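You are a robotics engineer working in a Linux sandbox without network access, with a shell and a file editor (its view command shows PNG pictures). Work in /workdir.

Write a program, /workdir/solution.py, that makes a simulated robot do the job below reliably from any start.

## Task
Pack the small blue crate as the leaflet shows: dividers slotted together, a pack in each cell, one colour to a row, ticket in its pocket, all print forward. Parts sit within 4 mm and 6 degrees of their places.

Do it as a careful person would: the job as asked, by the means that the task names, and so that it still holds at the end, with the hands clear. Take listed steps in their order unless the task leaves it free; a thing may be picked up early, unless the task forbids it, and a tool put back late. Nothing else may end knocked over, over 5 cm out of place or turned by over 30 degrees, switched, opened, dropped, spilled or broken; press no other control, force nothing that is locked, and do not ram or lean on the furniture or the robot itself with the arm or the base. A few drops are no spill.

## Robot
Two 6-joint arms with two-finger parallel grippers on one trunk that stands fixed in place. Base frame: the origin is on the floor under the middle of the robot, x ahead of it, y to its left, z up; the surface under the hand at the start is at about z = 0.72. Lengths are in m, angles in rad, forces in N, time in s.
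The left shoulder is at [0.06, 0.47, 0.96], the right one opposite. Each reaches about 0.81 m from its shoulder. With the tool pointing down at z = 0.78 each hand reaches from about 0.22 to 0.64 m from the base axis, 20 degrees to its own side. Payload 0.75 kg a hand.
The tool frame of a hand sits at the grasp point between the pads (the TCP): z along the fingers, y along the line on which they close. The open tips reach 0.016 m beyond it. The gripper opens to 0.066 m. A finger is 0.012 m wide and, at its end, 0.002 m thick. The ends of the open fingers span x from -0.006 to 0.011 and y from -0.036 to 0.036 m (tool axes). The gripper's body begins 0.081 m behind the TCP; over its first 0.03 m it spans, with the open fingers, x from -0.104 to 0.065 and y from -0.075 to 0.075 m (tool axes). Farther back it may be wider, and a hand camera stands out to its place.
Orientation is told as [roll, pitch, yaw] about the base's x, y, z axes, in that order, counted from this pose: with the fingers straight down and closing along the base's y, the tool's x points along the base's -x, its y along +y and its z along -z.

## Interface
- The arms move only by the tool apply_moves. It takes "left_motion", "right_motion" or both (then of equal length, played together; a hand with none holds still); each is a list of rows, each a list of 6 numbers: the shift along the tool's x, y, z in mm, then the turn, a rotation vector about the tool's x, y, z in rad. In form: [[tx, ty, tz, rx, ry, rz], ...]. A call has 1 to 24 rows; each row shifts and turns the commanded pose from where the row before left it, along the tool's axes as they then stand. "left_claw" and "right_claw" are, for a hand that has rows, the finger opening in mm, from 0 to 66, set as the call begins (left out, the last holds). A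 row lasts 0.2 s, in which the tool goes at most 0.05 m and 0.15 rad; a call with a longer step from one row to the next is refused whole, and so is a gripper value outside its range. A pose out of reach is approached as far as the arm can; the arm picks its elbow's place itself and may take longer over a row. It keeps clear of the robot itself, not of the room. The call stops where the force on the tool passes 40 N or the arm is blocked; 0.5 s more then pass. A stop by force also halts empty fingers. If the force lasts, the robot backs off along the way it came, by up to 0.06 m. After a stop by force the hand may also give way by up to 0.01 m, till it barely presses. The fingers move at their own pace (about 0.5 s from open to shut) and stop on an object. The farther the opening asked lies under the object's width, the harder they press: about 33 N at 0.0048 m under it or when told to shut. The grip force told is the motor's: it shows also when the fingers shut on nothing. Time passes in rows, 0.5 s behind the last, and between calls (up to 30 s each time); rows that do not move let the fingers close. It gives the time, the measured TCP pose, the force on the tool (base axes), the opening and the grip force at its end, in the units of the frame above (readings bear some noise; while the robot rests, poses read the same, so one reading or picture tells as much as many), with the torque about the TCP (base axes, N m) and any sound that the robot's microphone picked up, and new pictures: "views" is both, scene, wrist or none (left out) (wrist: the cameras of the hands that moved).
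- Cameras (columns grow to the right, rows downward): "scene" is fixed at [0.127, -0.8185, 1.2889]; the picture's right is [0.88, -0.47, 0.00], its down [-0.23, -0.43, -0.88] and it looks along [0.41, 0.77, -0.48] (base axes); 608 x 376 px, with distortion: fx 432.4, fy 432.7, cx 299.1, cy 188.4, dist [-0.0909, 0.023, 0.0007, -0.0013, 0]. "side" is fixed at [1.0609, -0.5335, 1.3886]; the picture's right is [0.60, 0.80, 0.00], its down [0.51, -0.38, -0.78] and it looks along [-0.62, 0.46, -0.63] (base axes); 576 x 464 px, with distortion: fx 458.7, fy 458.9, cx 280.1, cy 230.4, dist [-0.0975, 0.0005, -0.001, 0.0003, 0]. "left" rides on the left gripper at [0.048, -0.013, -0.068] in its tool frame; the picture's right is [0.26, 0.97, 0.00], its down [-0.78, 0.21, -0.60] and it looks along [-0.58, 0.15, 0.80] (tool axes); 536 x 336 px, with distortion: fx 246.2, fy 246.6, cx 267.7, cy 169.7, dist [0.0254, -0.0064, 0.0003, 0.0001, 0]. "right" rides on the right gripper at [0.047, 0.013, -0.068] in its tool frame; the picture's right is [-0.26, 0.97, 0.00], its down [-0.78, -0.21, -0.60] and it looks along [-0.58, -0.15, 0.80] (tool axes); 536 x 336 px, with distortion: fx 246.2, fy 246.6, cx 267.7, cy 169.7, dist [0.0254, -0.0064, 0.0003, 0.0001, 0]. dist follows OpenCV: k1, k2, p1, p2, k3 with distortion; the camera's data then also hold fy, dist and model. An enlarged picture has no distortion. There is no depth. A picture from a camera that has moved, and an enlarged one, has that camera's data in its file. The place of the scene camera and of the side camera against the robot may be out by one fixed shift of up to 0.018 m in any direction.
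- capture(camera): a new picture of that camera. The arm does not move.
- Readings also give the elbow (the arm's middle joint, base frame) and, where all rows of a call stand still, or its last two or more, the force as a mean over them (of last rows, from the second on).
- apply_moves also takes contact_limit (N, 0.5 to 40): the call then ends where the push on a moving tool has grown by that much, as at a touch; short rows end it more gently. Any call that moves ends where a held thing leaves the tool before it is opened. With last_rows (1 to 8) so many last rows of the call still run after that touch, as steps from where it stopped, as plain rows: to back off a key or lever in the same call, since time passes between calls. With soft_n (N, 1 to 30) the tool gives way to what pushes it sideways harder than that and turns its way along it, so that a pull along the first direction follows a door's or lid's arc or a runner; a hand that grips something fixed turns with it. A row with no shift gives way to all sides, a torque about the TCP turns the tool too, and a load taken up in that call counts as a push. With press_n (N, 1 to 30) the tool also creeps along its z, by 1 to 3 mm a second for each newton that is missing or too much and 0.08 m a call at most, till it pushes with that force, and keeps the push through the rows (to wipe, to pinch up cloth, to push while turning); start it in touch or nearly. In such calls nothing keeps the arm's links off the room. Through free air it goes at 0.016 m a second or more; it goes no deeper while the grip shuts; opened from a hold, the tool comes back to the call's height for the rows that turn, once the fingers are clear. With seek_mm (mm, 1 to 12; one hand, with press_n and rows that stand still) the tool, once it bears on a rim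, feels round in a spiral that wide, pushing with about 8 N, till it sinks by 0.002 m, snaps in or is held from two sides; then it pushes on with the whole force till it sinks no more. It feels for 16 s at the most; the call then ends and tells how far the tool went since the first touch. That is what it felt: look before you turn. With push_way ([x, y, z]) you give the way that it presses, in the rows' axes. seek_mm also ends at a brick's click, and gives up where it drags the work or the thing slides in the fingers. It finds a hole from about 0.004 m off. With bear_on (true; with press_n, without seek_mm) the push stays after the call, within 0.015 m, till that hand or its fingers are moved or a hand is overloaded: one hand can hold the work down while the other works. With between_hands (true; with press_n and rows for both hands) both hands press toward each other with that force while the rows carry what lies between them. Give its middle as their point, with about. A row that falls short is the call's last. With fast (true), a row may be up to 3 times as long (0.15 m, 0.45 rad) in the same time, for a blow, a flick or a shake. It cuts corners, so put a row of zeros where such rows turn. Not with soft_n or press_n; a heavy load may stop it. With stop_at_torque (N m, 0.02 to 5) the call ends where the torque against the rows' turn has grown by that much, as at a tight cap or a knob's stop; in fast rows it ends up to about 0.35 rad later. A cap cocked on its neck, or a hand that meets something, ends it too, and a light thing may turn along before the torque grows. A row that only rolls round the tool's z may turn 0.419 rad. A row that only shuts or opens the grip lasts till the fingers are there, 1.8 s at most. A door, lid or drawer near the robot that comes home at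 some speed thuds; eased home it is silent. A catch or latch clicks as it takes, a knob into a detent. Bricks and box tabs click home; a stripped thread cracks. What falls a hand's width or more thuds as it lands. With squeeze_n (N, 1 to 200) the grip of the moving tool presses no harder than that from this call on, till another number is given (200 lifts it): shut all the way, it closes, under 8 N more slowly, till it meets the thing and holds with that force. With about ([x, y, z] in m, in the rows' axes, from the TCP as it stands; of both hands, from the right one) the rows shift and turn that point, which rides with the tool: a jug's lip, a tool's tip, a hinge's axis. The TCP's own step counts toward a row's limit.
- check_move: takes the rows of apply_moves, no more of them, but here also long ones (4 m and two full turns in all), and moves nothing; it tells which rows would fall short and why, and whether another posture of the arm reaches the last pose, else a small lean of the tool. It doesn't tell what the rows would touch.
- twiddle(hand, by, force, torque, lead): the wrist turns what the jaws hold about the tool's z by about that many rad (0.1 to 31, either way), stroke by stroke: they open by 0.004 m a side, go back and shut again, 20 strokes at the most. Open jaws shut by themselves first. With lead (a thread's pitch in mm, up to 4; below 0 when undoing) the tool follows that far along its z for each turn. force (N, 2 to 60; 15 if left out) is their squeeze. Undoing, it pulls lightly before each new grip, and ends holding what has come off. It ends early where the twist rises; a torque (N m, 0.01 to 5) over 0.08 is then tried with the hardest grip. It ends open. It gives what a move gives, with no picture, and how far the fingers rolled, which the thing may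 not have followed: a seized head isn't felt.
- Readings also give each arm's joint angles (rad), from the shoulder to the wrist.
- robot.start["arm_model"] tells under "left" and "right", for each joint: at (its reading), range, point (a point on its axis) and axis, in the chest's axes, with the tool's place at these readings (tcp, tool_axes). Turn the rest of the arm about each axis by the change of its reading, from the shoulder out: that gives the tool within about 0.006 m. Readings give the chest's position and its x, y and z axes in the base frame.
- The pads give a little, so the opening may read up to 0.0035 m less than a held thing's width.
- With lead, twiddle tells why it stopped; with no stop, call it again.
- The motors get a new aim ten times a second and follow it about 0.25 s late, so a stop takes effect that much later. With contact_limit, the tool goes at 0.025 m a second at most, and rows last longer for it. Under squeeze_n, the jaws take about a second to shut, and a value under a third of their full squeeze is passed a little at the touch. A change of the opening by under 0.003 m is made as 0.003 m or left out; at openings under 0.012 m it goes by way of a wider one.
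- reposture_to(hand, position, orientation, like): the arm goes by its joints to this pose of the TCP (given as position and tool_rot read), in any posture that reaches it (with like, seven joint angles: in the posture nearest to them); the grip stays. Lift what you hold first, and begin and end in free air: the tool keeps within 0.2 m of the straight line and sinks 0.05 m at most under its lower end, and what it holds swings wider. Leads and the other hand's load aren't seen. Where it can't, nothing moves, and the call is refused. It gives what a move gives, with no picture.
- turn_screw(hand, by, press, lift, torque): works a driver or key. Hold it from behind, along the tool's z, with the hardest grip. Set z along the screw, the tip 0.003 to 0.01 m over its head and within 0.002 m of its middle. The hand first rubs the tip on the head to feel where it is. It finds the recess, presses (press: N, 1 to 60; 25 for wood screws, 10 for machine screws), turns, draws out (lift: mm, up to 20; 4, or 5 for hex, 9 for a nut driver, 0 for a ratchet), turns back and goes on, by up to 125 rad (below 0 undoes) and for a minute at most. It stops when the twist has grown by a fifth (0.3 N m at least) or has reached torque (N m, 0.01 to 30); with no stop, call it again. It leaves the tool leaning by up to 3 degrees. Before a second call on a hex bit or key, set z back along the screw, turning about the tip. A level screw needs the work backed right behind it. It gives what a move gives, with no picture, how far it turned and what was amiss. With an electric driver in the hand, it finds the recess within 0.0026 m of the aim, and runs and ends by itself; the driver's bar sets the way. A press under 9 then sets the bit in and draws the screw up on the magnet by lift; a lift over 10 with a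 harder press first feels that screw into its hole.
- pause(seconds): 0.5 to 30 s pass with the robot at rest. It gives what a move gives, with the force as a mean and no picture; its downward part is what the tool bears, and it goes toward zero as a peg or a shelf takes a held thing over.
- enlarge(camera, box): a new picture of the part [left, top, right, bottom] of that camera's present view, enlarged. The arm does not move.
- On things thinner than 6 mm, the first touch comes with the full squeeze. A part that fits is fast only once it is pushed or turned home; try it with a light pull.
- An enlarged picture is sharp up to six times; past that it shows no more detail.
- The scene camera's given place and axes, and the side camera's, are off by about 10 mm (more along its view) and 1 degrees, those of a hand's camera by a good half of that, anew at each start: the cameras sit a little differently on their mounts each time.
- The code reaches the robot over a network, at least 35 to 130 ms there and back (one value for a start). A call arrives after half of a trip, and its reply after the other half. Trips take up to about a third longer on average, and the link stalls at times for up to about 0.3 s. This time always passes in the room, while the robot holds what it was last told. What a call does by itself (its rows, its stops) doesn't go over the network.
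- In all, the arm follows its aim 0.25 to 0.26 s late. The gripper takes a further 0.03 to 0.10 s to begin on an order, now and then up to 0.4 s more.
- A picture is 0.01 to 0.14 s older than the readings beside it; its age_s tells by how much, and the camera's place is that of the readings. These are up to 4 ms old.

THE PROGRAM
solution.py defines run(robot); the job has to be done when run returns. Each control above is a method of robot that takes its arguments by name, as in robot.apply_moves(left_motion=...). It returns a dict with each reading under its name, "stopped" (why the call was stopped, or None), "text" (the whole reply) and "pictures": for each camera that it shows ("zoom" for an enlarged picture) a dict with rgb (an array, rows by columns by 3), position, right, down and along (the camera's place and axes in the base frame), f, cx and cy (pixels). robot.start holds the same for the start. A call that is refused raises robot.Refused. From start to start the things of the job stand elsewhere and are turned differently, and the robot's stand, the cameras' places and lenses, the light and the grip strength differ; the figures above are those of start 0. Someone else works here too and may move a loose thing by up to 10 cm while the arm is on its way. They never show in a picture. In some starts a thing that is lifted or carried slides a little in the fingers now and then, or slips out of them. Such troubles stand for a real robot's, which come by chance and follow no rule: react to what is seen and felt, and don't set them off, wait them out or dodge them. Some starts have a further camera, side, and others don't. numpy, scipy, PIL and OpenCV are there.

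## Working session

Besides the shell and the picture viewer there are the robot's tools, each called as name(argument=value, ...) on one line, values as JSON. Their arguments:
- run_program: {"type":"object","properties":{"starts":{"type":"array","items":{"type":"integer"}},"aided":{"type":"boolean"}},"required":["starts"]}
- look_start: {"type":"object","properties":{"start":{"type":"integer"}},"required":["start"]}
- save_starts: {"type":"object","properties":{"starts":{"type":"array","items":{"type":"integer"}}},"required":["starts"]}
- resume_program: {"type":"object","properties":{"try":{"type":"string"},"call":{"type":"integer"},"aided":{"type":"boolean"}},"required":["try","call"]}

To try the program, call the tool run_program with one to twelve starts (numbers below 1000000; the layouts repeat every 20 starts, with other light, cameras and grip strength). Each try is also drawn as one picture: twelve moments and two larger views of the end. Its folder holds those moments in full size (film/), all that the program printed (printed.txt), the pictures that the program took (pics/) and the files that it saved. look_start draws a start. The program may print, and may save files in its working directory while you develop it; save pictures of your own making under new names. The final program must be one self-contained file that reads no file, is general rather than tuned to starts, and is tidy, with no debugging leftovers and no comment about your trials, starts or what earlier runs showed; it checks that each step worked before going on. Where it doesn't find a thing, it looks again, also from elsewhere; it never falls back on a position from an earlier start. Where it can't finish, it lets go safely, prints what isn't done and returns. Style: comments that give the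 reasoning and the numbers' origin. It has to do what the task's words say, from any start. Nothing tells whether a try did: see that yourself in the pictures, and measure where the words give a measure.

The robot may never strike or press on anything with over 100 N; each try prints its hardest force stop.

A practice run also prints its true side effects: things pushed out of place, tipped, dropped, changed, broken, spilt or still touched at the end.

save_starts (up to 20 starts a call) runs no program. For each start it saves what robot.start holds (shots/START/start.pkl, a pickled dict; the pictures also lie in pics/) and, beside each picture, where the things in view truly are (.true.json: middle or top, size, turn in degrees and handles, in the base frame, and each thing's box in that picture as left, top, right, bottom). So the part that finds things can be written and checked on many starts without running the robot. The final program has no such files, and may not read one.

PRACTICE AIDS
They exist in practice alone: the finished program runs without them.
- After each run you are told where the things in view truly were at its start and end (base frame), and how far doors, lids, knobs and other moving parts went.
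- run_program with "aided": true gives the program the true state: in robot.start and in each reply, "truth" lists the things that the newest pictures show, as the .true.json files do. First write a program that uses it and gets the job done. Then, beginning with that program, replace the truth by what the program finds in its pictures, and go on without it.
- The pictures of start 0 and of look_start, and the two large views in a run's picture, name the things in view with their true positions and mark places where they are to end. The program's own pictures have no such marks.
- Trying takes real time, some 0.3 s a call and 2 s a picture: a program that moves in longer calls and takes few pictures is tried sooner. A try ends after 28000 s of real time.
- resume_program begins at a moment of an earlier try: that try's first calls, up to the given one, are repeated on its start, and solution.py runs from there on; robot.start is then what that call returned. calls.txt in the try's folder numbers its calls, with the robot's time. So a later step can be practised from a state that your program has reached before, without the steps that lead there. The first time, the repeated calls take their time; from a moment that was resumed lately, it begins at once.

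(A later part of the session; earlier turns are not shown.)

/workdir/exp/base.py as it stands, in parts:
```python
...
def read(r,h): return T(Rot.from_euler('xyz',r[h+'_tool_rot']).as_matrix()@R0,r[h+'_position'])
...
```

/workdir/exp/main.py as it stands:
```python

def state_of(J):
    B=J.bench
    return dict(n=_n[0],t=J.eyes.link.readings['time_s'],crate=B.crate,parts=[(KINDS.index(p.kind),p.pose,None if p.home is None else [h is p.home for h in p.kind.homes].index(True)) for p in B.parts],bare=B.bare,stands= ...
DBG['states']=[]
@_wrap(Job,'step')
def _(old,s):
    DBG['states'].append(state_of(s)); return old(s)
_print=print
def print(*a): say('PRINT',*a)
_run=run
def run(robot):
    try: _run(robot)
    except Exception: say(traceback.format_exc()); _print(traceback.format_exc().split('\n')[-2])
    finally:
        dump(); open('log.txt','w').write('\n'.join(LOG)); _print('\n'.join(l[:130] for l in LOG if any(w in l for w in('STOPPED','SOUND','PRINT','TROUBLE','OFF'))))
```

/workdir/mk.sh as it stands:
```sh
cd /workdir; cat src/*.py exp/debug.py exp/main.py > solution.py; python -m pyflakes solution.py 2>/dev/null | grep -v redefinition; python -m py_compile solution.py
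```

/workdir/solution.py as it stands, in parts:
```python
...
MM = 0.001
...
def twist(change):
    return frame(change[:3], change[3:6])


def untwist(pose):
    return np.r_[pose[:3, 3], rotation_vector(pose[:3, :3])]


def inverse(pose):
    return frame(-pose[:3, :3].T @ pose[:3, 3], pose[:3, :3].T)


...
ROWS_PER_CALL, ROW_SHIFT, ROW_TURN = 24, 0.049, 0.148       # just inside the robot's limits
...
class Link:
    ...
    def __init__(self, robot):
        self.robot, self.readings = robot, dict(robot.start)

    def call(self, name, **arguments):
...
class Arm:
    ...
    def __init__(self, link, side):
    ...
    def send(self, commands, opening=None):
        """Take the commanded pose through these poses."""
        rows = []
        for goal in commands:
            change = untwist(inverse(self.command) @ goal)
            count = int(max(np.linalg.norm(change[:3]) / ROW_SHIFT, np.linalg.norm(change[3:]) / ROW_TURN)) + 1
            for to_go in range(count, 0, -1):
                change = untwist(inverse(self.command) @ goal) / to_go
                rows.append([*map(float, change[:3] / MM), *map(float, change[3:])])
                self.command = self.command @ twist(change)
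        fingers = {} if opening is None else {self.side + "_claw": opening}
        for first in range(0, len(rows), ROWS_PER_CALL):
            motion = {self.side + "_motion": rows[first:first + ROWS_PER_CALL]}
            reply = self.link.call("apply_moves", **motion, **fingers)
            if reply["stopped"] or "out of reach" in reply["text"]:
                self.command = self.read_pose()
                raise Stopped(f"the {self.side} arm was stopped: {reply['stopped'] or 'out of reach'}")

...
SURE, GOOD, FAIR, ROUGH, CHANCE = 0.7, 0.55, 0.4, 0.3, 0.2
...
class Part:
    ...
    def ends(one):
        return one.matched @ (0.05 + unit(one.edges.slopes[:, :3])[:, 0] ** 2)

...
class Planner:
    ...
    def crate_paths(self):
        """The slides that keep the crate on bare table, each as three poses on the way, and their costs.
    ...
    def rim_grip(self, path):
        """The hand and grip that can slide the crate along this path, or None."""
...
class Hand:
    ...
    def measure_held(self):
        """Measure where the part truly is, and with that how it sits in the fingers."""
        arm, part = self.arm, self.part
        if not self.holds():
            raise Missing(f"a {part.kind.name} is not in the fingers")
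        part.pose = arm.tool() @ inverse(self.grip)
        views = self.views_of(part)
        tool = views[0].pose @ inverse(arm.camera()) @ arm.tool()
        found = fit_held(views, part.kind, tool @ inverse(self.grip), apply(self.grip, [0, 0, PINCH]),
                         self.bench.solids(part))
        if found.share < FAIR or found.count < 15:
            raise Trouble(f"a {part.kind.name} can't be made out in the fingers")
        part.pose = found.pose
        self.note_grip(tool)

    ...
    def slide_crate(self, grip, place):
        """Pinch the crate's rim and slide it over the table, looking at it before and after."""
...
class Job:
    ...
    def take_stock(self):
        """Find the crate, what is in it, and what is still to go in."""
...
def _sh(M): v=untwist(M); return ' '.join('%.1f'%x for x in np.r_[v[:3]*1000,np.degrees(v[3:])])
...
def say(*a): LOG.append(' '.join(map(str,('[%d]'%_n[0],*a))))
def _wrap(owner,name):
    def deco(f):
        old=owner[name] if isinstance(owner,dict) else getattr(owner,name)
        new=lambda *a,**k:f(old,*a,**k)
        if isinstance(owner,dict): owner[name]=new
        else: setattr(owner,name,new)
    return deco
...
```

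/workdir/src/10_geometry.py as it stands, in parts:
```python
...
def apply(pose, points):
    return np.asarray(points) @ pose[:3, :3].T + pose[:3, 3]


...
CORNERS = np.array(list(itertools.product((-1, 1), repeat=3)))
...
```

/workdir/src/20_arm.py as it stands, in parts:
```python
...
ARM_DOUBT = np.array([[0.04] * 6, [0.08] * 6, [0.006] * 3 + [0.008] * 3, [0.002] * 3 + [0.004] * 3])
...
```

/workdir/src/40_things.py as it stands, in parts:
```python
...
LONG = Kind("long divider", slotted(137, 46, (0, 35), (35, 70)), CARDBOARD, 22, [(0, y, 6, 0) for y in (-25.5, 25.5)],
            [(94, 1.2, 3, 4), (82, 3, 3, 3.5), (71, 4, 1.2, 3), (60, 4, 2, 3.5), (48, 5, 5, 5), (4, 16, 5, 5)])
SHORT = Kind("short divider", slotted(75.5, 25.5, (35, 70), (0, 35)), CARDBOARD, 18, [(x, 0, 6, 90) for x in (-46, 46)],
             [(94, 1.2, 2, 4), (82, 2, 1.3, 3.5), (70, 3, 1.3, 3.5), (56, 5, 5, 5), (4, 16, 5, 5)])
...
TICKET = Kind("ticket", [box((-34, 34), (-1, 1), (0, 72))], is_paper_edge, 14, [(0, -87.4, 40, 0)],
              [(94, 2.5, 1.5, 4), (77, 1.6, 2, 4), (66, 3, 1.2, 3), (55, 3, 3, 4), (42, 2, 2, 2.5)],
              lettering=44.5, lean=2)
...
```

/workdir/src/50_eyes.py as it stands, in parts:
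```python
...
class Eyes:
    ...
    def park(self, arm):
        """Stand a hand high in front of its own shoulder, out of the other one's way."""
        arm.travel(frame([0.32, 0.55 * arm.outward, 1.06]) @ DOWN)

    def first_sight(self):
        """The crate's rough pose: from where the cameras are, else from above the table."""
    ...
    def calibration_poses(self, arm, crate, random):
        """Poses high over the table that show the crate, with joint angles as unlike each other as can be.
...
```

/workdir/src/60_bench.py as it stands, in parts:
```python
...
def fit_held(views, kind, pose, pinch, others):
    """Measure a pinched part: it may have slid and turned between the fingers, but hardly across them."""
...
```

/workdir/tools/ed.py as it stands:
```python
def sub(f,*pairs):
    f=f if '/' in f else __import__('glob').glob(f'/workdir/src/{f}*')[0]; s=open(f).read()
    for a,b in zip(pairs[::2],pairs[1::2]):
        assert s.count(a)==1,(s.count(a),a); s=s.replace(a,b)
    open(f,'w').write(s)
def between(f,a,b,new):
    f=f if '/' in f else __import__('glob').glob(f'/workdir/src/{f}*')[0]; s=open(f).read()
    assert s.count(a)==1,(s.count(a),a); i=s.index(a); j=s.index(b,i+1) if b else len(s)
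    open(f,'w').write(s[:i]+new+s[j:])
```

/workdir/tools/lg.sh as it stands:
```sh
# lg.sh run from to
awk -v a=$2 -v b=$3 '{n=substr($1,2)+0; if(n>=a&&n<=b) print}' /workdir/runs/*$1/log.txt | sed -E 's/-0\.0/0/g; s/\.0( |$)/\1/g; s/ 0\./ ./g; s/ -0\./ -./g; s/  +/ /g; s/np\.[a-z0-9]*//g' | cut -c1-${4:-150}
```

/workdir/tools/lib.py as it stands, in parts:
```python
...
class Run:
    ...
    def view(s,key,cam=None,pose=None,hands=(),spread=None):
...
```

```bash
cd /workdir; rm -rf src_022; cp -r src src_022; cd tools; python - <<'EOF'
from ed import *
between('50','''        crate, shots, fixed_views = self.first_sight(), [], []''','''                    fixed_views.append(''','''        first, second = self.arms.values()
        first.errors, second.errors = np.zeros((2, *ARM_DOUBT.shape))
        crate, shots, fixed_views = self.first_sight(), [], []
        around = apply(crate, CORNERS * [0.2, 0.14, 0.07] + [0, 0, 0.04])       # the crate, and 5 cm for errors
        poses = {arm: self.calibration_poses(arm, crate, random) for arm in (first, second)}
        # One arm takes the first views and the last three, so that they disagree if the crate is moved meanwhile.
        for arm, other, some in ((first, second, poses[first][:-3]), (second, first, poses[second]),
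                                 (first, second, poses[first][-3:])):
            self.park(other)
            for pose in some:
                # An arm may hide the crate from a fixed camera, so those look four times, once with both arms parked.
                if len(shots) in (4, 8, 12, 16):
''')
EOF
python - <<'EOF'
import re,glob,numpy as np,collections
A=collections.defaultdict(list)
for d in sorted(glob.glob('/workdir/runs/02[12]_*')):
    for l in open(d+'/log.txt'):
        m=re.match(r'\[(\d+)\] (long|short|green|yellow|red|ticket)',l)
        if m: k=m[2] if m[2] in('long','short','ticket') else 'pack'; i=0
        if ' held ' in l:
            w=l.split('grip')[1].replace('/',' ').split(); A[k,min(i,2)].append(float(w[7])); i+=1
for k,v in sorted(A.items()): print(k,len(v),np.sort(v)[:8],np.median(v))
EOF
python - <<'EOF'
from lib import *
# what a wrong part would score: fit LONG / TICKET to a held short divider, SHORT to a held long one
for run in ('022_start214','022_start217','021_start200'):
    R=Run(run)
    for have,want in (('SHORT','LONG'),('LONG','SHORT'),('SHORT','TICKET'),('TICKET','SHORT'),('YELLOW','GREEN'),('RED','YELLOW'),('GREEN','YELLOW')):
        f=[f for f in R.fits if f['shape'] and f['shape'].startswith(have) and len(f['views']) in(3,4) and f['pose'][2,3]>.85][0]
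        V=[R.view(*v) for v in f['views']]; K=eval(want)
        F=fit_held(V,K,f['pose'],[0,0,K.height-.02],[(eval(n),p) for n,p in f['others'] if n]); print(have,'as',want,'%.2f %.2f/%d'%(F.share,F.least_share,F.count),end=' | ')
    print()
EOF
```

```text
('long', 0) 48 [0.34 0.4  0.41 0.43 0.44 0.45 0.46 0.47] 0.65
('long', 1) 48 [0.37 0.4  0.41 0.47 0.48 0.49 0.49 0.49] 0.61
('long', 2) 253 [0.27 0.28 0.33 0.35 0.36 0.36 0.36 0.36] 0.57
('pack', 0) 315 [0.16 0.16 0.18 0.22 0.24 0.28 0.28 0.29] 0.63
('pack', 1) 315 [0.21 0.23 0.28 0.29 0.29 0.3  0.33 0.34] 0.62
('pack', 2) 463 [0.15 0.15 0.19 0.2  0.2  0.21 0.21 0.21] 0.62
('short', 0) 48 [0.38 0.38 0.4  0.42 0.43 0.44 0.45 0.49] 0.595
('short', 1) 48 [0.34 0.37 0.37 0.38 0.39 0.4  0.42 0.46] 0.585
('short', 2) 200 [0.28 0.28 0.28 0.29 0.34 0.38 0.38 0.39] 0.61
('ticket', 0) 25 [0.37 0.39 0.43 0.46 0.47 0.47 0.48 0.49] 0.58
('ticket', 1) 25 [0.25 0.38 0.4  0.4  0.42 0.44 0.45 0.48] 0.57
('ticket', 2) 104 [0.26 0.27 0.32 0.35 0.36 0.37 0.38 0.39] 0.61
SHORT as LONG 0.37 0.13/327 | LONG as SHORT 0.45 0.03/262 | SHORT as TICKET 0.12 0.02/27 | TICKET as SHORT 0.07 0.04/30 | YELLOW as GREEN 0.22 0.03/9 | RED as YELLOW 0.19 0.11/29 | GREEN as YELLOW 0.18 0.05/48 | 
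SHORT as LONG 0.30 0.07/199 | LONG as SHORT 0.38 0.02/192 | SHORT as TICKET 0.06 0.02/9 | TICKET as SHORT 0.28 0.10/59 | YELLOW as GREEN 0.00 0.01/0 | RED as YELLOW 0.24 0.03/14 | GREEN as YELLOW 0.32 0.15/81 | 
SHORT as LONG 0.31 0.07/186 | LONG as SHORT 0.50 0.03/132 | SHORT as TICKET 0.29 0.11/20 | TICKET as SHORT 0.31 0.00/14 | YELLOW as GREEN 0.06 0.08/1 | RED as YELLOW 0.24 0.02/22 | GREEN as YELLOW 0.29 0.04/41 | 
```

```bash
cd /workdir/tools; cat ../exp/nofixed.py; python - <<'EOF'
import re,glob,numpy as np,collections,pickle
A=collections.defaultdict(list)
for d in sorted(glob.glob('/workdir/runs/018_*')):
    if '192' in d: continue
    for l in open(d+'/log.txt'):
        m=re.match(r'\[(\d+)\] (long|short|green|yellow|red|ticket)',l)
        if m: k=m[2] if m[2] in('long','short','ticket') else 'pack'; i=0
        if ' stage ' in l or 'aloft grip' in l:
            w=l.split('grip')[1].replace('/',' ').split(); A[k].append(float(w[7])); i+=1
for k,v in sorted(A.items()): print(k,len(v),np.sort(v)[:8],np.median(v))
print([d[-10:] for d in sorted(glob.glob('/workdir/runs/*')) if not glob.glob(d+'/pics/000_side.png')],[d for d in glob.glob('/workdir/shots/*') if not glob.glob(d+'/pics/*side.png')])
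EOF
```

```text
@_wrap(Eyes,'place_fixed')
def _(old,s,view,crate): del s.fixed[view.camera]
long 71 [0.2  0.21 0.24 0.25 0.27 0.27 0.28 0.3 ] 0.49
pack 272 [0.12 0.13 0.13 0.13 0.14 0.14 0.14 0.14] 0.6
short 61 [0.24 0.32 0.33 0.41 0.44 0.46 0.46 0.46] 0.58
ticket 34 [0.13 0.2  0.35 0.37 0.37 0.41 0.44 0.45] 0.54
[] []
```

```bash
cd /workdir/tools; python - <<'EOF'
from ed import *
sub('80','''        if found.share < FAIR or found.count < 15:
''','''        # The wrong divider would match along its top and foot, but next to nothing at its ends.
        if found.share < FAIR or found.count < 15 or found.least_share < 0.06:
''')
between('20','''        rows = []
''','''            if reply["stopped"]''','''        rows, poses = [], [self.command]
        for goal in commands:
            change = untwist(inverse(poses[-1]) @ goal)
            count = int(max(np.linalg.norm(change[:3]) / ROW_SHIFT, np.linalg.norm(change[3:]) / ROW_TURN)) + 1
            for to_go in range(count, 0, -1):
                change = untwist(inverse(poses[-1]) @ goal) / to_go
                rows.append([*map(float, change[:3] / MM), *map(float, change[3:])])
                poses.append(poses[-1] @ twist(change))
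        claw = {} if opening is None else {self.side + "_claw": opening}
        for first in range(0, len(rows), ROWS_PER_CALL):
            some = rows[first:first + ROWS_PER_CALL]
            reply = self.link.call("apply_moves", **{self.side + "_motion": some}, **claw)
            self.command = poses[first + len(some)]
''')
EOF
cd ..; cat > mkfinal.py <<'EOF'
import glob,ast,collections,re
s='\n\n\n'.join(open(f).read().strip('\n') for f in sorted(glob.glob('/workdir/src/*.py')))+'\n'
open('/workdir/solution.py','w').write(s); T=ast.parse(s)
loads=collections.Counter([n.id for n in ast.walk(T) if isinstance(n,ast.Name) and isinstance(n.ctx,ast.Load)]+[n.attr for n in ast.walk(T) if isinstance(n,ast.Attribute) and isinstance(n.ctx,ast.Load)])
defs={n.name for n in ast.walk(T) if isinstance(n,(ast.FunctionDef,ast.ClassDef))}|{n.id for n in ast.walk(T) if isinstance(n,ast.Name) and isinstance(n.ctx,ast.Store)}|{n.attr for n in ast.walk(T) if isinstance(n,ast.Attribute) and isinstance(n.ctx,ast.Store)}|{a.asname or a.name for n in ast.walk(T) if isinstance(n,(ast.Import,ast.ImportFrom)) for a in n.names}
print('unused',[d for d in defs if not loads[d]])
import builtins
args={a.arg for n in ast.walk(T) if isinstance(n,ast.arguments) for a in n.args+[x for x in(n.vararg,n.kwarg) if x]}|{n.name for n in ast.walk(T) if isinstance(n,ast.ExceptHandler)}
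print('undefined',{n.id for n in ast.walk(T) if isinstance(n,ast.Name)}-defs-args-set(dir(builtins)))
for f in ast.walk(T):
    if isinstance(f,ast.FunctionDef):
        N=[n for n in ast.walk(f) if isinstance(n,ast.Name)]; u=({n.id for n in N if isinstance(n.ctx,ast.Store)}|{a.arg for a in f.args.args})-{n.id for n in N if isinstance(n.ctx,ast.Load)}-{'_','self'}
        if u: print('unused local',f.name,u)
print('long',[i+1 for i,l in enumerate(s.split('\n')) if len(l)>120 or l!=l.rstrip()],len(s.split('\n')))
print([l.strip() for l in s.split('\n') if re.search(r'(#|""").*\b(start|starts|trial|runs?|try|tries|tried)\b',l)])
EOF
python mkfinal.py; python -c "import solution"; sed -n '/def calibrate/,/def place_fixed/p' solution.py
```

```text
unused ['run', '_']
undefined set()
unused local is_paper_edge {'free'}
long [] 1861
['# The hands are sent straight down at the start; what is read beyond that is sag.', 'stretched = self.levers([0, 0.6, 0.8, 0, 1.7, 0])       # reach runs out in about this posture', 'good &= np.linalg.norm(right - left, axis=2)[:, 4:-4] < 0.9 * here + 4       # it runs the way it should', '# A fit easily settles one window (14 mm) off, so guesses are tried that far apart.', '"""Only its short ends tell where a sheet is along its length, so other places are tried until they match too.', "# A third is kept for the measurement's own error; less with each try, and none once a later step has begun.", '"""Open the fingers. Jammed in a divider\'s slot they would take it along, so then they rise and try again."""', '"""After any trouble: let go of what is held, and rise clear of everything. Putting back is tried only once."""', '# Still held and its home still in reach: try once more from the top, watched from another side.']
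    def calibrate(self, random):
        """Find the errors of the arms and cameras from views of the crate; gives its pose and the hands' views."""
        first, second = self.arms.values()
        first.errors, second.errors = np.zeros((2, *ARM_DOUBT.shape))
        crate, shots, fixed_views = self.first_sight(), [], []
        around = apply(crate, CORNERS * [0.2, 0.14, 0.07] + [0, 0, 0.04])       # the crate, and 5 cm for errors
        poses = {arm: self.calibration_poses(arm, crate, random) for arm in (first, second)}
        # One arm takes the first views and the last three, so that they disagree if the crate is moved meanwhile.
        for arm, other, some in ((first, second, poses[first][:-3]), (second, first, poses[second]),
                                 (first, second, poses[first][-3:])):
            self.park(other)
            for pose in some:
                # An arm may hide the crate from a fixed camera, so those look four times, once with both arms parked.
                if len(shots) in (4, 8, 12, 16):
                    fixed_views.append([self.look(camera, around) for camera in self.fixed])
                arm.travel(pose)
                shots.append(Shot(self.look(arm.side), arm, arm.angles()))
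        # Alone, a view can be out by a window's width. Together they place each camera well enough to rule that out.
        crate, _ = self.adjust(crate, shots, [spot_crate(shot.view, crate[:2, 3], 0.3) for shot in shots], 1)
        for doubt, reaches in ((0.3, (6, 4, 2)), (0.1, (4, 2)), (0, (3, 2))):
            # Only the pocket tells the crate's front from its back.
            ways = [(pose, [fit_camera(shot.view, pose, 0.7 + 4 * doubt, reaches) for shot in shots])
                    for pose in (crate, crate @ HALF_TURN)]
            crate, found = max(ways, key=lambda way: sum(one.share for one in way[1]))
            crate, agreeing = self.adjust(crate, shots, found, doubt)
        if min(agreeing.count(arm) for arm in self.arms.values()) < CALIBRATION_VIEWS - 2:
            raise Trouble("the views of the crate don't agree")
        for views in zip(*fixed_views):
            self.place_fixed(max(views, key=lambda view: view.sees(apply(crate, CRATE.edges[:, :3]), []).sum()), crate)
        return crate, [shot.view for shot in shots]

    def place_fixed(self, view, crate):
```

```bash
cd /workdir; cat > exp/inject4.py <<'EOF'
# no side camera, and the crate is really moved (by the robot, unknown to the job) in the middle of the calibration
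@_wrap(Eyes,'__init__')
def _(old,s,link,arms):
    old(s,link,arms); s.pictures={k:v for k,v in s.pictures.items() if k!='side'}; s.fixed.pop('side',None)
_G={}
@_wrap(Job,'pack')
def _(old,s):
    fixed=dict(s.eyes.fixed); s.take_stock(); P=s.planner; paths,costs=P.crate_paths(); B=s.bench
    want=np.random.default_rng(int(B.crate[0,3]*1e5)).choice([.024,.036,.06])
    d=np.linalg.norm(paths[:,-1,:2,3]-B.crate[:2,3],axis=1)
    leg=next(l for l in (P.rim_grip(paths[k]) for k in np.argsort(abs(d-want)+costs*1e-3)) if l)
    _G.update(job=s,leg=leg,crate=B.crate,errors={a:a.errors for a in s.arms.values()},fixed=s.eyes.fixed,parts=B.parts,parks=0)
    B.__init__(s.eyes); s.eyes.fixed=fixed; old(s)
@_wrap(Eyes,'park')
def _(old,s,arm):
    if _G.get('job'):
        _G['parks']+=1
        if _G['parks']==2:
            J=_G.pop('job'); B=J.bench; told=s.fixed; s.fixed=_G['fixed']; B.crate=_G['crate']
            for a,e in _G['errors'].items(): a.errors=e
            l=_G['leg']; J.hands[l.arm].slide_crate(l.grip,l.place); say('TROUBLE INJECT moved',_sh(l.place))
            for a in s.arms.values(): old(s,a); a.errors=0*a.errors
            s.fixed=told; B.crate=None
    old(s,arm)
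EOF
sh mk.sh; cat exp/inject4.py >> solution.py; python -m py_compile solution.py
```

```text
(no output)
```

run_program(starts=[254,257,249,245])

```text
start 254: the program ran to its end; ended at 1561 s after 783 calls; force stops 0; side effects: none; picture: runs/023_start254/film.png
truly, at the start (base frame, m): small crate middle [0.403, -0.053, 0.764], turned -85.0 degrees; long divider middle [0.385, -0.273, 0.765], turned 7.0 degrees; short divider middle [0.395, -0.352, 0.765], turned 7.0 degrees; long divider middle [0.39, -0.313, 0.765], turned 7.0 degrees; short divider middle [0.4, -0.392, 0.765], turned 7.0 degrees; order ticket middle [0.405, -0.432, 0.766], turned 7.0 degrees; garlic pack middle [0.344, 0.276, 0.794], turned -85.0 degrees; garlic pack middle [0.434, 0.179, 0.794], turned -83.0 degrees; garlic pack middle [0.254, 0.373, 0.794], turned -86.0 degrees; salted pack middle [0.409, 0.391, 0.794], turned -80.0 degrees; salted pack middle [0.279, 0.161, 0.794], turned -82.0 degrees; salted pack middle [0.332, 0.382, 0.794], turned -83.0 degrees; chilli pack middle [0.267, 0.267, 0.794], turned -80.0 degrees; chilli pack middle [0.356, 0.17, 0.794], turned -86.0 degrees; chilli pack middle [0.421, 0.285, 0.794], turned -82.0 degrees; flavour tray middle [0.344, 0.276, 0.727], turned -83.0 degrees
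truly, at the end (base frame, m): small crate middle [0.349, -0.051, 0.764], turned -84.0 degrees; long divider middle [0.328, -0.053, 0.761], turned -84.0 degrees; short divider middle [0.359, -0.096, 0.761], turned 6.0 degrees; long divider middle [0.379, -0.048, 0.761], turned -84.0 degrees; short divider middle [0.349, -0.005, 0.761], turned 6.0 degrees; order ticket middle [0.265, -0.06, 0.796], turned -84.0 degrees; garlic pack middle [0.394, 0.046, 0.794], turned -84.0 degrees; garlic pack middle [0.403, -0.046, 0.794], turned -84.0 degrees; garlic pack middle [0.415, -0.136, 0.794], turned -84.0 degrees; salted pack middle [0.362, -0.142, 0.794], turned -84.0 degrees; salted pack middle [0.344, 0.041, 0.794], turned -84.0 degrees; salted pack middle [0.353, -0.05, 0.794], turned -84.0 degrees; chilli pack middle [0.293, 0.034, 0.794], turned -84.0 degrees; chilli pack middle [0.312, -0.149, 0.794], turned -84.0 degrees; chilli pack middle [0.301, -0.055, 0.794], turned -83.0 degrees; bench scale tare button middle [0.474, 0.579, 0.747], slid to -0.0 (shut 0.0, open 0.002)
truly, parts that move: bench scale tare button slides from 0 (shut) to 2 (open) mm: -0 at the start, -0 to -0 on the way, -0 at the end
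[114] TROUBLE INJECT moved -5.1 -59.8 0.0 0.0 0.0 0.0
[151] TROUBLE the views of the crate don't agree
[151] PRINT Setback: the views of the crate don't agree.
[420]    judged green pack OFF 2.0 -2.1 0.0 -0.0 0.1 -0.4 0.89 0.54/163
[611]    judged yellow pack OFF 2.2 -1.8 0.7 -0.1 0.2 -0.5 0.93 0.78/192
[783] PRINT The crate is packed.

start 257: the program ran to its end; ended at 1633 s after 868 calls; force stops 0; side effects: none; picture: runs/023_start257/film.png
truly, at the start (base frame, m): small crate middle [0.364, -0.132, 0.764], turned -7.0 degrees; long divider middle [0.411, -0.311, 0.765], turned 4.0 degrees; short divider middle [0.417, -0.391, 0.765], turned 4.0 degrees; long divider middle [0.414, -0.351, 0.765], turned 4.0 degrees; short divider middle [0.42, -0.431, 0.765], turned 4.0 degrees; order ticket middle [0.423, -0.472, 0.766], turned 4.0 degrees; garlic pack middle [0.343, 0.248, 0.794], turned -82.0 degrees; garlic pack middle [0.437, 0.156, 0.794], turned -80.0 degrees; garlic pack middle [0.248, 0.34, 0.794], turned -83.0 degrees; salted pack middle [0.401, 0.366, 0.794], turned -77.0 degrees; salted pack middle [0.284, 0.129, 0.794], turned -79.0 degrees; salted pack middle [0.325, 0.353, 0.794], turned -80.0 degrees; chilli pack middle [0.266, 0.235, 0.794], turned -77.0 degrees; chilli pack middle [0.361, 0.142, 0.794], turned -83.0 degrees; chilli pack middle [0.419, 0.261, 0.794], turned -79.0 degrees; flavour tray middle [0.343, 0.248, 0.727], turned -80.0 degrees
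truly, at the end (base frame, m): small crate middle [0.366, -0.072, 0.764], turned -7.0 degrees; long divider middle [0.363, -0.093, 0.761], turned -7.0 degrees; short divider middle [0.322, -0.061, 0.761], turned 83.0 degrees; long divider middle [0.37, -0.042, 0.761], turned -7.0 degrees; short divider middle [0.413, -0.073, 0.761], turned 83.0 degrees; order ticket middle [0.356, -0.155, 0.796], turned -7.0 degrees; garlic pack middle [0.373, -0.018, 0.794], turned -7.0 degrees; garlic pack middle [0.464, -0.03, 0.794], turned -8.0 degrees; garlic pack middle [0.283, -0.005, 0.794], turned -7.0 degrees; salted pack middle [0.277, -0.056, 0.794], turned -7.0 degrees; salted pack middle [0.458, -0.079, 0.794], turned -7.0 degrees; salted pack middle [0.368, -0.069, 0.794], turned -8.0 degrees; chilli pack middle [0.451, -0.13, 0.794], turned -7.0 degrees; chilli pack middle [0.269, -0.108, 0.794], turned -7.0 degrees; chilli pack middle [0.361, -0.119, 0.794], turned -7.0 degrees; bench scale power button middle [0.474, 0.558, 0.747], slid to -0.0 (shut 0.0, open 0.002)
truly, parts that move: bench scale power button slides from 0 (shut) to 2 (open) mm: -0 at the start, -0 to -0 on the way, -0 at the end; bench scale tare button slides from 0 (shut) to 2 (open) mm: -0 at the start, -0 to -0 on the way, -0 at the end
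[103] TROUBLE INJECT moved -7.6 59.5 0.0 0.0 0.0 0.0
[779]    judged red pack OFF -1.3 3.3 -0.4 -0.0 -0.0 -0.0 0.87 0.48/253
[868] PRINT The crate is packed.

start 249: the program ran to its end; ended at 2643 s after 1568 calls; force stops 0; side effects: none; picture: runs/023_start249/film.png
truly, at the start (base frame, m): small crate middle [0.381, -0.146, 0.764], turned 166.0 degrees; long divider middle [0.374, -0.327, 0.765], turned 5.0 degrees; short divider middle [0.381, -0.406, 0.765], turned 5.0 degrees; long divider middle [0.378, -0.366, 0.765], turned 5.0 degrees; short divider middle [0.385, -0.446, 0.765], turned 5.0 degrees; order ticket middle [0.389, -0.487, 0.766], turned 5.0 degrees; garlic pack middle [0.344, 0.226, 0.794], turned -85.0 degrees; garlic pack middle [0.434, 0.129, 0.794], turned -83.0 degrees; garlic pack middle [0.254, 0.323, 0.794], turned -86.0 degrees; salted pack middle [0.409, 0.341, 0.794], turned -80.0 degrees; salted pack middle [0.279, 0.111, 0.794], turned -82.0 degrees; salted pack middle [0.332, 0.332, 0.794], turned -83.0 degrees; chilli pack middle [0.267, 0.217, 0.794], turned -80.0 degrees; chilli pack middle [0.356, 0.12, 0.794], turned -86.0 degrees; chilli pack middle [0.421, 0.235, 0.794], turned -82.0 degrees; flavour tray middle [0.344, 0.226, 0.727], turned -83.0 degrees
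truly, at the end (base frame, m): small crate middle [0.403, -0.09, 0.764], turned 176.0 degrees; long divider middle [0.401, -0.121, 0.761], turned 176.0 degrees; short divider middle [0.449, -0.098, 0.761], turned -94.0 degrees; long divider middle [0.406, -0.07, 0.761], turned 176.0 degrees; short divider middle [0.357, -0.091, 0.761], turned -94.0 degrees; order ticket middle [0.388, -0.488, 0.766], turned 5.0 degrees; garlic pack middle [0.4, -0.145, 0.794], turned 176.0 degrees; garlic pack middle [0.308, -0.14, 0.794], turned 176.0 degrees; garlic pack middle [0.492, -0.153, 0.794], turned 176.0 degrees; salted pack middle [0.397, 0.34, 0.794], turned -77.0 degrees; salted pack middle [0.496, -0.101, 0.794], turned 176.0 degrees; salted pack middle [0.402, -0.095, 0.794], turned 176.0 degrees; chilli pack middle [0.267, 0.217, 0.794], turned -80.0 degrees; chilli pack middle [0.357, 0.12, 0.794], turned -86.0 degrees; chilli pack middle [0.421, 0.241, 0.794], turned -82.0 degrees; stiff open pouch middle [0.475, 0.76, 0.815], turned -95.0 degrees
truly, parts that move: bench scale power button slides from 0 (shut) to 2 (open) mm: -0 at the start, -0 to -0 on the way, -0 at the end; bench scale tare button slides from 0 (shut) to 2 (open) mm: -0 at the start, -0 to -0 on the way, -0 at the end
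[115] TROUBLE INJECT moved 6.1 -23.2 0.0 0.0 0.0 0.0
[268]    judged long divider OFF 0.9 3.2 1.4 -0.0 0.0 0.0 0.75 0.26/363
[385] TROUBLE a short divider has slid so that its place is out of reach
[385] PRINT Setback: a short divider has slid so that its place is out of reach.
[897] TROUBLE a yellow pack does not go in
[930] TROUBLE a yellow pack can't be made out in the fingers
[930] PRINT Setback: a yellow pack can't be made out in the fingers.
[968] TROUBLE the crate is not where it was
[968] PRINT Setback: the crate is not where it was.
[998] TROUBLE the crate is not where it was
[998] PRINT Setback: the crate is not where it was.
[1115] TROUBLE a yellow pack does not go in
[1192] TROUBLE a yellow pack does not go in
[1192] PRINT Setback: a yellow pack does not go in.
[1230] TROUBLE the crate is not where it was
[1230] PRINT Setback: the crate is not where it was.
[1278] TROUBLE the crate has been moved
[1351] TROUBLE a yellow pack does not go in
[1351] PRINT Setback: a yellow pack does not go in.
[1477] TROUBLE a yellow pack does not go in
[1548] TROUBLE a yellow pack does not go in
[1548] PRINT Setback: a yellow pack does not go in.
[1568] PRINT Not done. Not in place: 1 x yellow pack, 3 x red pack, 1 x ticket.

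start 245: the program ran to its end; ended at 2040 s after 1072 calls; force stops 0; side effects: none; picture: runs/023_start245/film.png
truly, at the start (base frame, m): small crate middle [0.471, -0.201, 0.764], turned 4.0 degrees; long divider middle [0.512, -0.365, 0.765], turned -8.0 degrees; short divider middle [0.5, -0.444, 0.765], turned -8.0 degrees; long divider middle [0.506, -0.405, 0.765], turned -8.0 degrees; short divider middle [0.494, -0.484, 0.765], turned -8.0 degrees; order ticket middle [0.489, -0.524, 0.766], turned -8.0 degrees; garlic pack middle [0.438, 0.184, 0.794], turned -82.0 degrees; garlic pack middle [0.533, 0.092, 0.794], turned -80.0 degrees; garlic pack middle [0.342, 0.276, 0.794], turned -83.0 degrees; salted pack middle [0.496, 0.303, 0.794], turned -77.0 degrees; salted pack middle [0.379, 0.066, 0.794], turned -79.0 degrees; salted pack middle [0.419, 0.29, 0.794], turned -80.0 degrees; chilli pack middle [0.361, 0.171, 0.794], turned -77.0 degrees; chilli pack middle [0.456, 0.079, 0.794], turned -83.0 degrees; chilli pack middle [0.514, 0.198, 0.794], turned -79.0 degrees; flavour tray middle [0.438, 0.184, 0.727], turned -80.0 degrees
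truly, at the end (base frame, m): small crate middle [0.473, -0.144, 0.764], turned 4.0 degrees; long divider middle [0.475, -0.165, 0.761], turned -176.0 degrees; short divider middle [0.519, -0.137, 0.761], turned -86.0 degrees; long divider middle [0.472, -0.115, 0.761], turned -176.0 degrees; short divider middle [0.428, -0.143, 0.761], turned -86.0 degrees; order ticket middle [0.48, -0.228, 0.796], turned 4.0 degrees; garlic pack middle [0.469, -0.091, 0.794], turned 4.0 degrees; garlic pack middle [0.379, -0.096, 0.794], turned 4.0 degrees; garlic pack middle [0.561, -0.083, 0.794], turned 4.0 degrees; salted pack middle [0.382, -0.145, 0.794], turned 4.0 degrees; salted pack middle [0.473, -0.141, 0.794], turned 4.0 degrees; salted pack middle [0.563, -0.134, 0.794], turned 4.0 degrees; chilli pack middle [0.568, -0.184, 0.794], turned 4.0 degrees; chilli pack middle [0.386, -0.198, 0.794], turned 4.0 degrees; chilli pack middle [0.477, -0.19, 0.794], turned 4.0 degrees; stiff open pouch middle [0.575, 0.71, 0.815], turned -95.0 degrees
truly, parts that move: bench scale tare button slides from 0 (shut) to 2 (open) mm: -0 at the start, -0 to -0 on the way, -0 at the end
[113] TROUBLE INJECT moved 5.1 59.8 0.0 0.0 0.0 0.0
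[149] TROUBLE the views of the crate don't agree
[149] PRINT Setback: the views of the crate don't agree.
[1072] PRINT The crate is packed.
```

```bash
cd /workdir/tools; for s in 249 257; do grep -n "fixed\|INJECT\|shift\|now\|LOST" ../runs/023_start$s/log.txt | cut -c1-130 | head -24; done; python - <<'EOF'
from lib import *
for s in (249,257):
    R=Run(f'023_start{s}'); print([(k[0],v[0][0]) for k,v in R.D['views'].items() if 70<k[0]<165])
    A=R.D['states'][0]['arms']; e=np.array([A[h][0]/ARM_DOUBT for h in A]); print(e.round(1).reshape(2,-1))
EOF
sh lg.sh 023_start249 825 932 150
```

```text
1:[57] fixed scene True 0.77 3
12:[98] shift right 383.8 -152.1 720.0 0.0 0.0 165.3 -> 383.8 -128.1 720.0 0.0 0.0 165.3 0.0 80.5 82.0 0.0 180.0 0.0
13:[115]    now 385.9 -130.8 720.0 0.0 0.0 164.8
14:[115] TROUBLE INJECT moved 6.1 -23.2 0.0 0.0 0.0 0.0
15:[154] fixed scene True 0.77 3
16:[174] CRATE LOST 0.20/200 0.70/479 384.7 -120.6 720.0 0.0 0.0 164.1
81:[427] CRATE LOST 0.51/209 0.07/49 397.5 -104.8 720.0 0.0 0.0 175.1
221:[968] CRATE LOST 0.46/122 0.09/43 398.4 -83.5 720.0 0.0 0.0 174.8
230:[998] CRATE LOST 0.44/123 0.07/31 398.4 -83.2 720.0 0.0 0.0 174.8
238:[1028] CRATE LOST 0.57/142 0.09/42 398.2 -83.9 720.0 0.0 0.0 174.9
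288:[1230] CRATE LOST 0.46/127 0.07/32 399.4 -83.9 720.0 0.0 0.0 174.9
296:[1259] CRATE LOST 0.44/119 0.10/48 398.2 -105.5 720.0 0.0 0.0 175.1
304:[1278] CRATE LOST 0.70/246 0.15/114 0.23/213 398.2 -84.6 720.0 0.0 0.0 174.6
331:[1388] CRATE LOST 0.58/149 0.09/40 399.7 -85.1 720.0 0.0 0.0 174.9
1:[58] fixed scene True 0.73 9
12:[86] shift right 360.1 -128.7 720.0 0.0 0.0 -7.3 -> 360.1 -68.7 720.0 0.0 0.0 -7.3 -3.1 80.5 81.5 0.0 162.0 0.0
13:[103]    now 362.3 -69.6 720.0 0.0 0.0 -7.3
14:[103] TROUBLE INJECT moved -7.6 59.5 0.0 0.0 0.0 0.0
15:[160] fixed scene True 0.80 10
[(71, 'l'), (73, 'l'), (75, 'l'), (77, 'l'), (78, 's'), (82, 'r'), (84, 'r'), (86, 'r'), (88, 'r'), (89, 's'), (91, 'r'), (94, 'r'), (96, 'r'), (98, 'r'), (104, 'r'), (105, 'l'), (106, 's'), (113, 'r'), (114, 'l'), (115, 's'), (120, 's'), (122, 'l'), (124, 'l'), (126, 'l'), (128, 'l'), (129, 's'), (132, 'l'), (134, 'l'), (136, 'l'), (138, 'l'), (139, 's'), (141, 'l'), (143, 'l'), (145, 'l'), (150, 'r'), (152, 'r'), (154, 'r'), (158, 'r'), (160, 'r'), (162, 'r'), (164, 'r')]
[[ 0.2 -0.  -0.1  0.1 -0.3  0.2  0.   0.1  0.1  0.  -0.6  0.   0.2  0.6  2.1  0.1  0.3  0.2  0.   2.2 -0.3  0.7  0.2  0. ]
 [-0.8 -0.  -0.2  0.7 -0.9 -0.6 -0.   0.   0.1  0.3  0.3 -0.  -0.2 -0.4 -0.7  0.6 -0.1 -0.2 -0.  -2.2  0.4  0.5  0.  -0.1]]
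[(72, 'l'), (74, 'l'), (76, 'l'), (78, 'l'), (80, 'l'), (81, 's'), (82, 'r'), (83, 'l'), (86, 'r'), (91, 'r'), (92, 'l'), (93, 's'), (101, 'r'), (102, 'l'), (103, 's'), (109, 'r'), (111, 'r'), (113, 'r'), (115, 'r'), (116, 's'), (118, 'r'), (120, 'r'), (122, 'r'), (124, 'r'), (126, 's'), (128, 'l'), (130, 'l'), (132, 'l'), (135, 'l'), (136, 's'), (138, 'l'), (140, 'l'), (142, 'l'), (144, 'l'), (145, 's'), (147, 'l'), (149, 'l'), (151, 'l'), (156, 'r'), (158, 'r'), (160, 'r'), (164, 'r')]
[[ 0.  -0.  -0.3 -0.2  0.8 -0.9 -0.  -0.   0.4  0.3  0.2  0.  -0.7  0.3 -0.7 -0.5 -0.4 -0.5 -0.  -0.3 -0.1  0.2  0.3  0. ]
 [ 0.2 -0.  -0.3 -0.7  0.7  0.4 -0.   0.   0.2 -0.1 -0.3  0.   0.6  0.4 -1.2  0.2  0.4  0.3  0.   0.3  0.1 -0.5  0.7  0. ]]
[830] held -.8 .7 171.8 1.9 .6 0 | grip -2.2 0 2.7 0 .3 0 .66 .47/71 .01/4 .75/608 .78/792 room .14
[836] held -4.1 -1.6 94.4 -.1 .2 -.3 | grip -5.5 0 3.4 0 .2 0 .54 .32/88 .03/9 .75/580 .79/799 room .37
[840] held -.6 .6 92 0 0 .1 | grip -6.4 0 3.6 0 .2 0 .55 .32/84 .03/8 .77/592 .78/784 room .37
[844] held -4.6 7.1 81.8 1.3 .1 -.8 | grip -9.2 0 2.8 0 1.8 0 .51 .31/81 .06/17 .77/580 .79/784 room .39
[848] held 2.8 -1.3 90 -.3 -.1 0 | grip -6.7 0 3.9 0 1.7 0 .58 .32/87 .02/6 .76/579 .77/758 room .40
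[852] held 2.3 -.1 90.7 -.1 -.2 0 | grip -6.7 0 3.7 0 1.9 0 .55 .30/82 .10/28 .77/587 .78/771 room .40
[856] held -.1 6.5 82 1.5 .1 -.6 | grip -7.1 0 4.7 0 3.4 0 .50 .27/78 .07/18 .77/580 .80/788 room .41
[861] held 0 -.3 91.9 0 -.2 0 | grip -7.1 0 4.2 0 3.4 0 .54 .31/83 .03/9 .74/569 .78/777 room .40
[865] held -.8 6.4 82 1.1 .2 -1 | grip -7.6 0 4.7 0 4.7 0 .51 .27/78 .06/18 .78/587 .78/763 room .41
[870] held -3.2 -1.8 91.6 -.2 -.3 -.1 | grip -10.4 0 3.2 0 5 0 .60 .36/93 .03/9 .78/589 .78/767 room .41
[876] held 1.7 0 92.5 -.1 .4 0 | grip -7.6 0 4.5 0 4.7 0 .55 .30/84 .03/9 .77/584 .78/759 room .42
[880] held .3 6.7 82.1 1.2 .3 -.5 | grip -7.8 0 5.3 0 5.7 0 .50 .25/76 .07/19 .77/579 .76/737 room .41
[884] held 2.1 -1.3 90.8 -.2 -.4 .3 | grip -7.2 0 4.5 0 5.8 0 .59 .32/91 .03/9 .76/574 .78/762 room .41
[888] held 8.3 8 81.5 1.1 0 -.9 | grip -1.7 0 8.9 0 7.2 0 .44 .31/63 .07/18 .77/581 .76/741 room .41
[893] held 1.3 -.9 90.9 0 -.3 -.2 | grip 0 0 8.8 0 7.4 0 .63 .50/96 .00/1 .76/566 .78/767 room .41
[897] held -1.2 5.1 80.7 .7 -.1 -.9 | grip -2 0 9.3 0 8.9 0 .42 .30/63 .06/17 .75/570 .77/742 room .41
[897] TROUBLE a yellow pack does not go in
[901] held -1.6 3.8 160.9 -.3 -.1 -.8 | grip -1 0 7.1 0 8.9 0 .78 .72/79 .01/2 .77/619 .77/788 room .22
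[906] held -.5 -1.5 92.1 0 .1 .3 | grip -1.6 0 8.6 0 8.8 0 .63 .46/91 .05/13 .77/574 .78/752 room .41
[910] held -1.6 3 79.5 .6 .3 -.6 | grip -2.5 0 9.7 0 9.7 0 .41 .25/62 .03/8 .77/584 .79/776 room .41
[918] held 2.2 1.1 95.1 .3 -.3 -.3 | grip -.9 0 9.4 0 10.2 0 .63 .47/91 .04/13 .76/570 .79/760 room .42
[922] held -.2 3.4 79 .5 .4 -1 | grip -.8 0 11.2 0 11 0 .41 .26/59 .04/10 .76/575 .77/752 room .41
[926] held 2 -.5 89.9 -.1 -.8 -.3 | grip -.2 0 10.2 0 11.6 0 .61 .41/90 .01/3 .75/567 .78/753 room .41
[930] TROUBLE a yellow pack can't be made out in the fingers
[930] held -1.2 3.3 75 .4 1.1 -.7 | grip -.2 0 10.2 0 11.6 0 .38 .23/55 .04/9 .78/597 .76/736 room .41
[930] PRINT Setback: a yellow pack can't be made out in the fingers.
```

```bash
cd /workdir; ls; ls src exp tools; wc -l src/*; cat mk.sh; cat mkfinal.py
```

```text
__pycache__
exp
mk.sh
mkfinal.py
pics
runs
shots
solution.py
src
src_015
src_020
src_022
start0
tools
v
exp:
base.py
debug.py
e1.py
e2.py
e3.py
e4.py
e5.py
e6.py
e7.py
e8.py
inject.py
inject2.py
inject3.py
inject4.py
main.py
nofixed.py

src:
10_geometry.py
20_arm.py
30_vision.py
40_things.py
50_eyes.py
60_bench.py
70_plan.py
80_hands.py
90_job.py

tools:
bench.pkl
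common.py
cp.pkl
e.py
ed.py
f1.py
f2.py
f3.py
judged.py
k0.py
k1.py
k2.py
legs.py
lg.sh
lib.py
m1.pkl
m1.py
m10.py
m11.py
m2.py
m3.py
m4.py
m5.py
m6.py
m7.py
m8.pkl
m8.py
m9.py
margins.py
mont.py
moved.py
p0.py
p1.py
p2.py
p3.py
p4.py
proto.py
reach.py
sheet.py
show.py
states.pkl
survey.pkl
t1.py
t2.py
t3.py
t4.py
t5.py
t6.py
tab.py
u1.py
u2.py
u3.py
u4.py
u5.py
u6.py
u7.py
u8.py
w1.py
w2.py
w3.py
w4.py
w5.py
w6.py
w7.py
x1.py
x2.py
x3.py
x4.py
x5.py
x6.py
x7.py
x8.py
x9.py
y0.py
y1.py
y2.py
y3.py
y4.py
y5.py
y6.py
y7.py
y8.py
y9.py
z1.py
z2.py
   106 src/10_geometry.py
   253 src/20_arm.py
   321 src/30_vision.py
   153 src/40_things.py
   212 src/50_eyes.py
   267 src/60_bench.py
   210 src/70_plan.py
   232 src/80_hands.py
   107 src/90_job.py
  1861 total
cd /workdir; cat src/*.py exp/debug.py exp/main.py > solution.py; python -m pyflakes solution.py 2>/dev/null | grep -v redefinition; python -m py_compile solution.py
import glob,ast,collections,re
s='\n\n\n'.join(open(f).read().strip('\n') for f in sorted(glob.glob('/workdir/src/*.py')))+'\n'
open('/workdir/solution.py','w').write(s); T=ast.parse(s)
loads=collections.Counter([n.id for n in ast.walk(T) if isinstance(n,ast.Name) and isinstance(n.ctx,ast.Load)]+[n.attr for n in ast.walk(T) if isinstance(n,ast.Attribute) and isinstance(n.ctx,ast.Load)])
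defs={n.name for n in ast.walk(T) if isinstance(n,(ast.FunctionDef,ast.ClassDef))}|{n.id for n in ast.walk(T) if isinstance(n,ast.Name) and isinstance(n.ctx,ast.Store)}|{n.attr for n in ast.walk(T) if isinstance(n,ast.Attribute) and isinstance(n.ctx,ast.Store)}|{a.asname or a.name for n in ast.walk(T) if isinstance(n,(ast.Import,ast.ImportFrom)) for a in n.names}
print('unused',[d for d in defs if not loads[d]])
import builtins
args={a.arg for n in ast.walk(T) if isinstance(n,ast.arguments) for a in n.args+[x for x in(n.vararg,n.kwarg) if x]}|{n.name for n in ast.walk(T) if isinstance(n,ast.ExceptHandler)}
print('undefined',{n.id for n in ast.walk(T) if isinstance(n,ast.Name)}-defs-args-set(dir(builtins)))
for f in ast.walk(T):
    if isinstance(f,ast.FunctionDef):
        N=[n for n in ast.walk(f) if isinstance(n,ast.Name)]; u=({n.id for n in N if isinstance(n.ctx,ast.Store)}|{a.arg for a in f.args.args})-{n.id for n in N if isinstance(n.ctx,ast.Load)}-{'_','self'}
        if u: print('unused local',f.name,u)
print('long',[i+1 for i,l in enumerate(s.split('\n')) if len(l)>120 or l!=l.rstrip()],len(s.split('\n')))
print([l.strip() for l in s.split('\n') if re.search(r'(#|""").*\b(start|starts|trial|runs?|try|tries|tried)\b',l)])
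```

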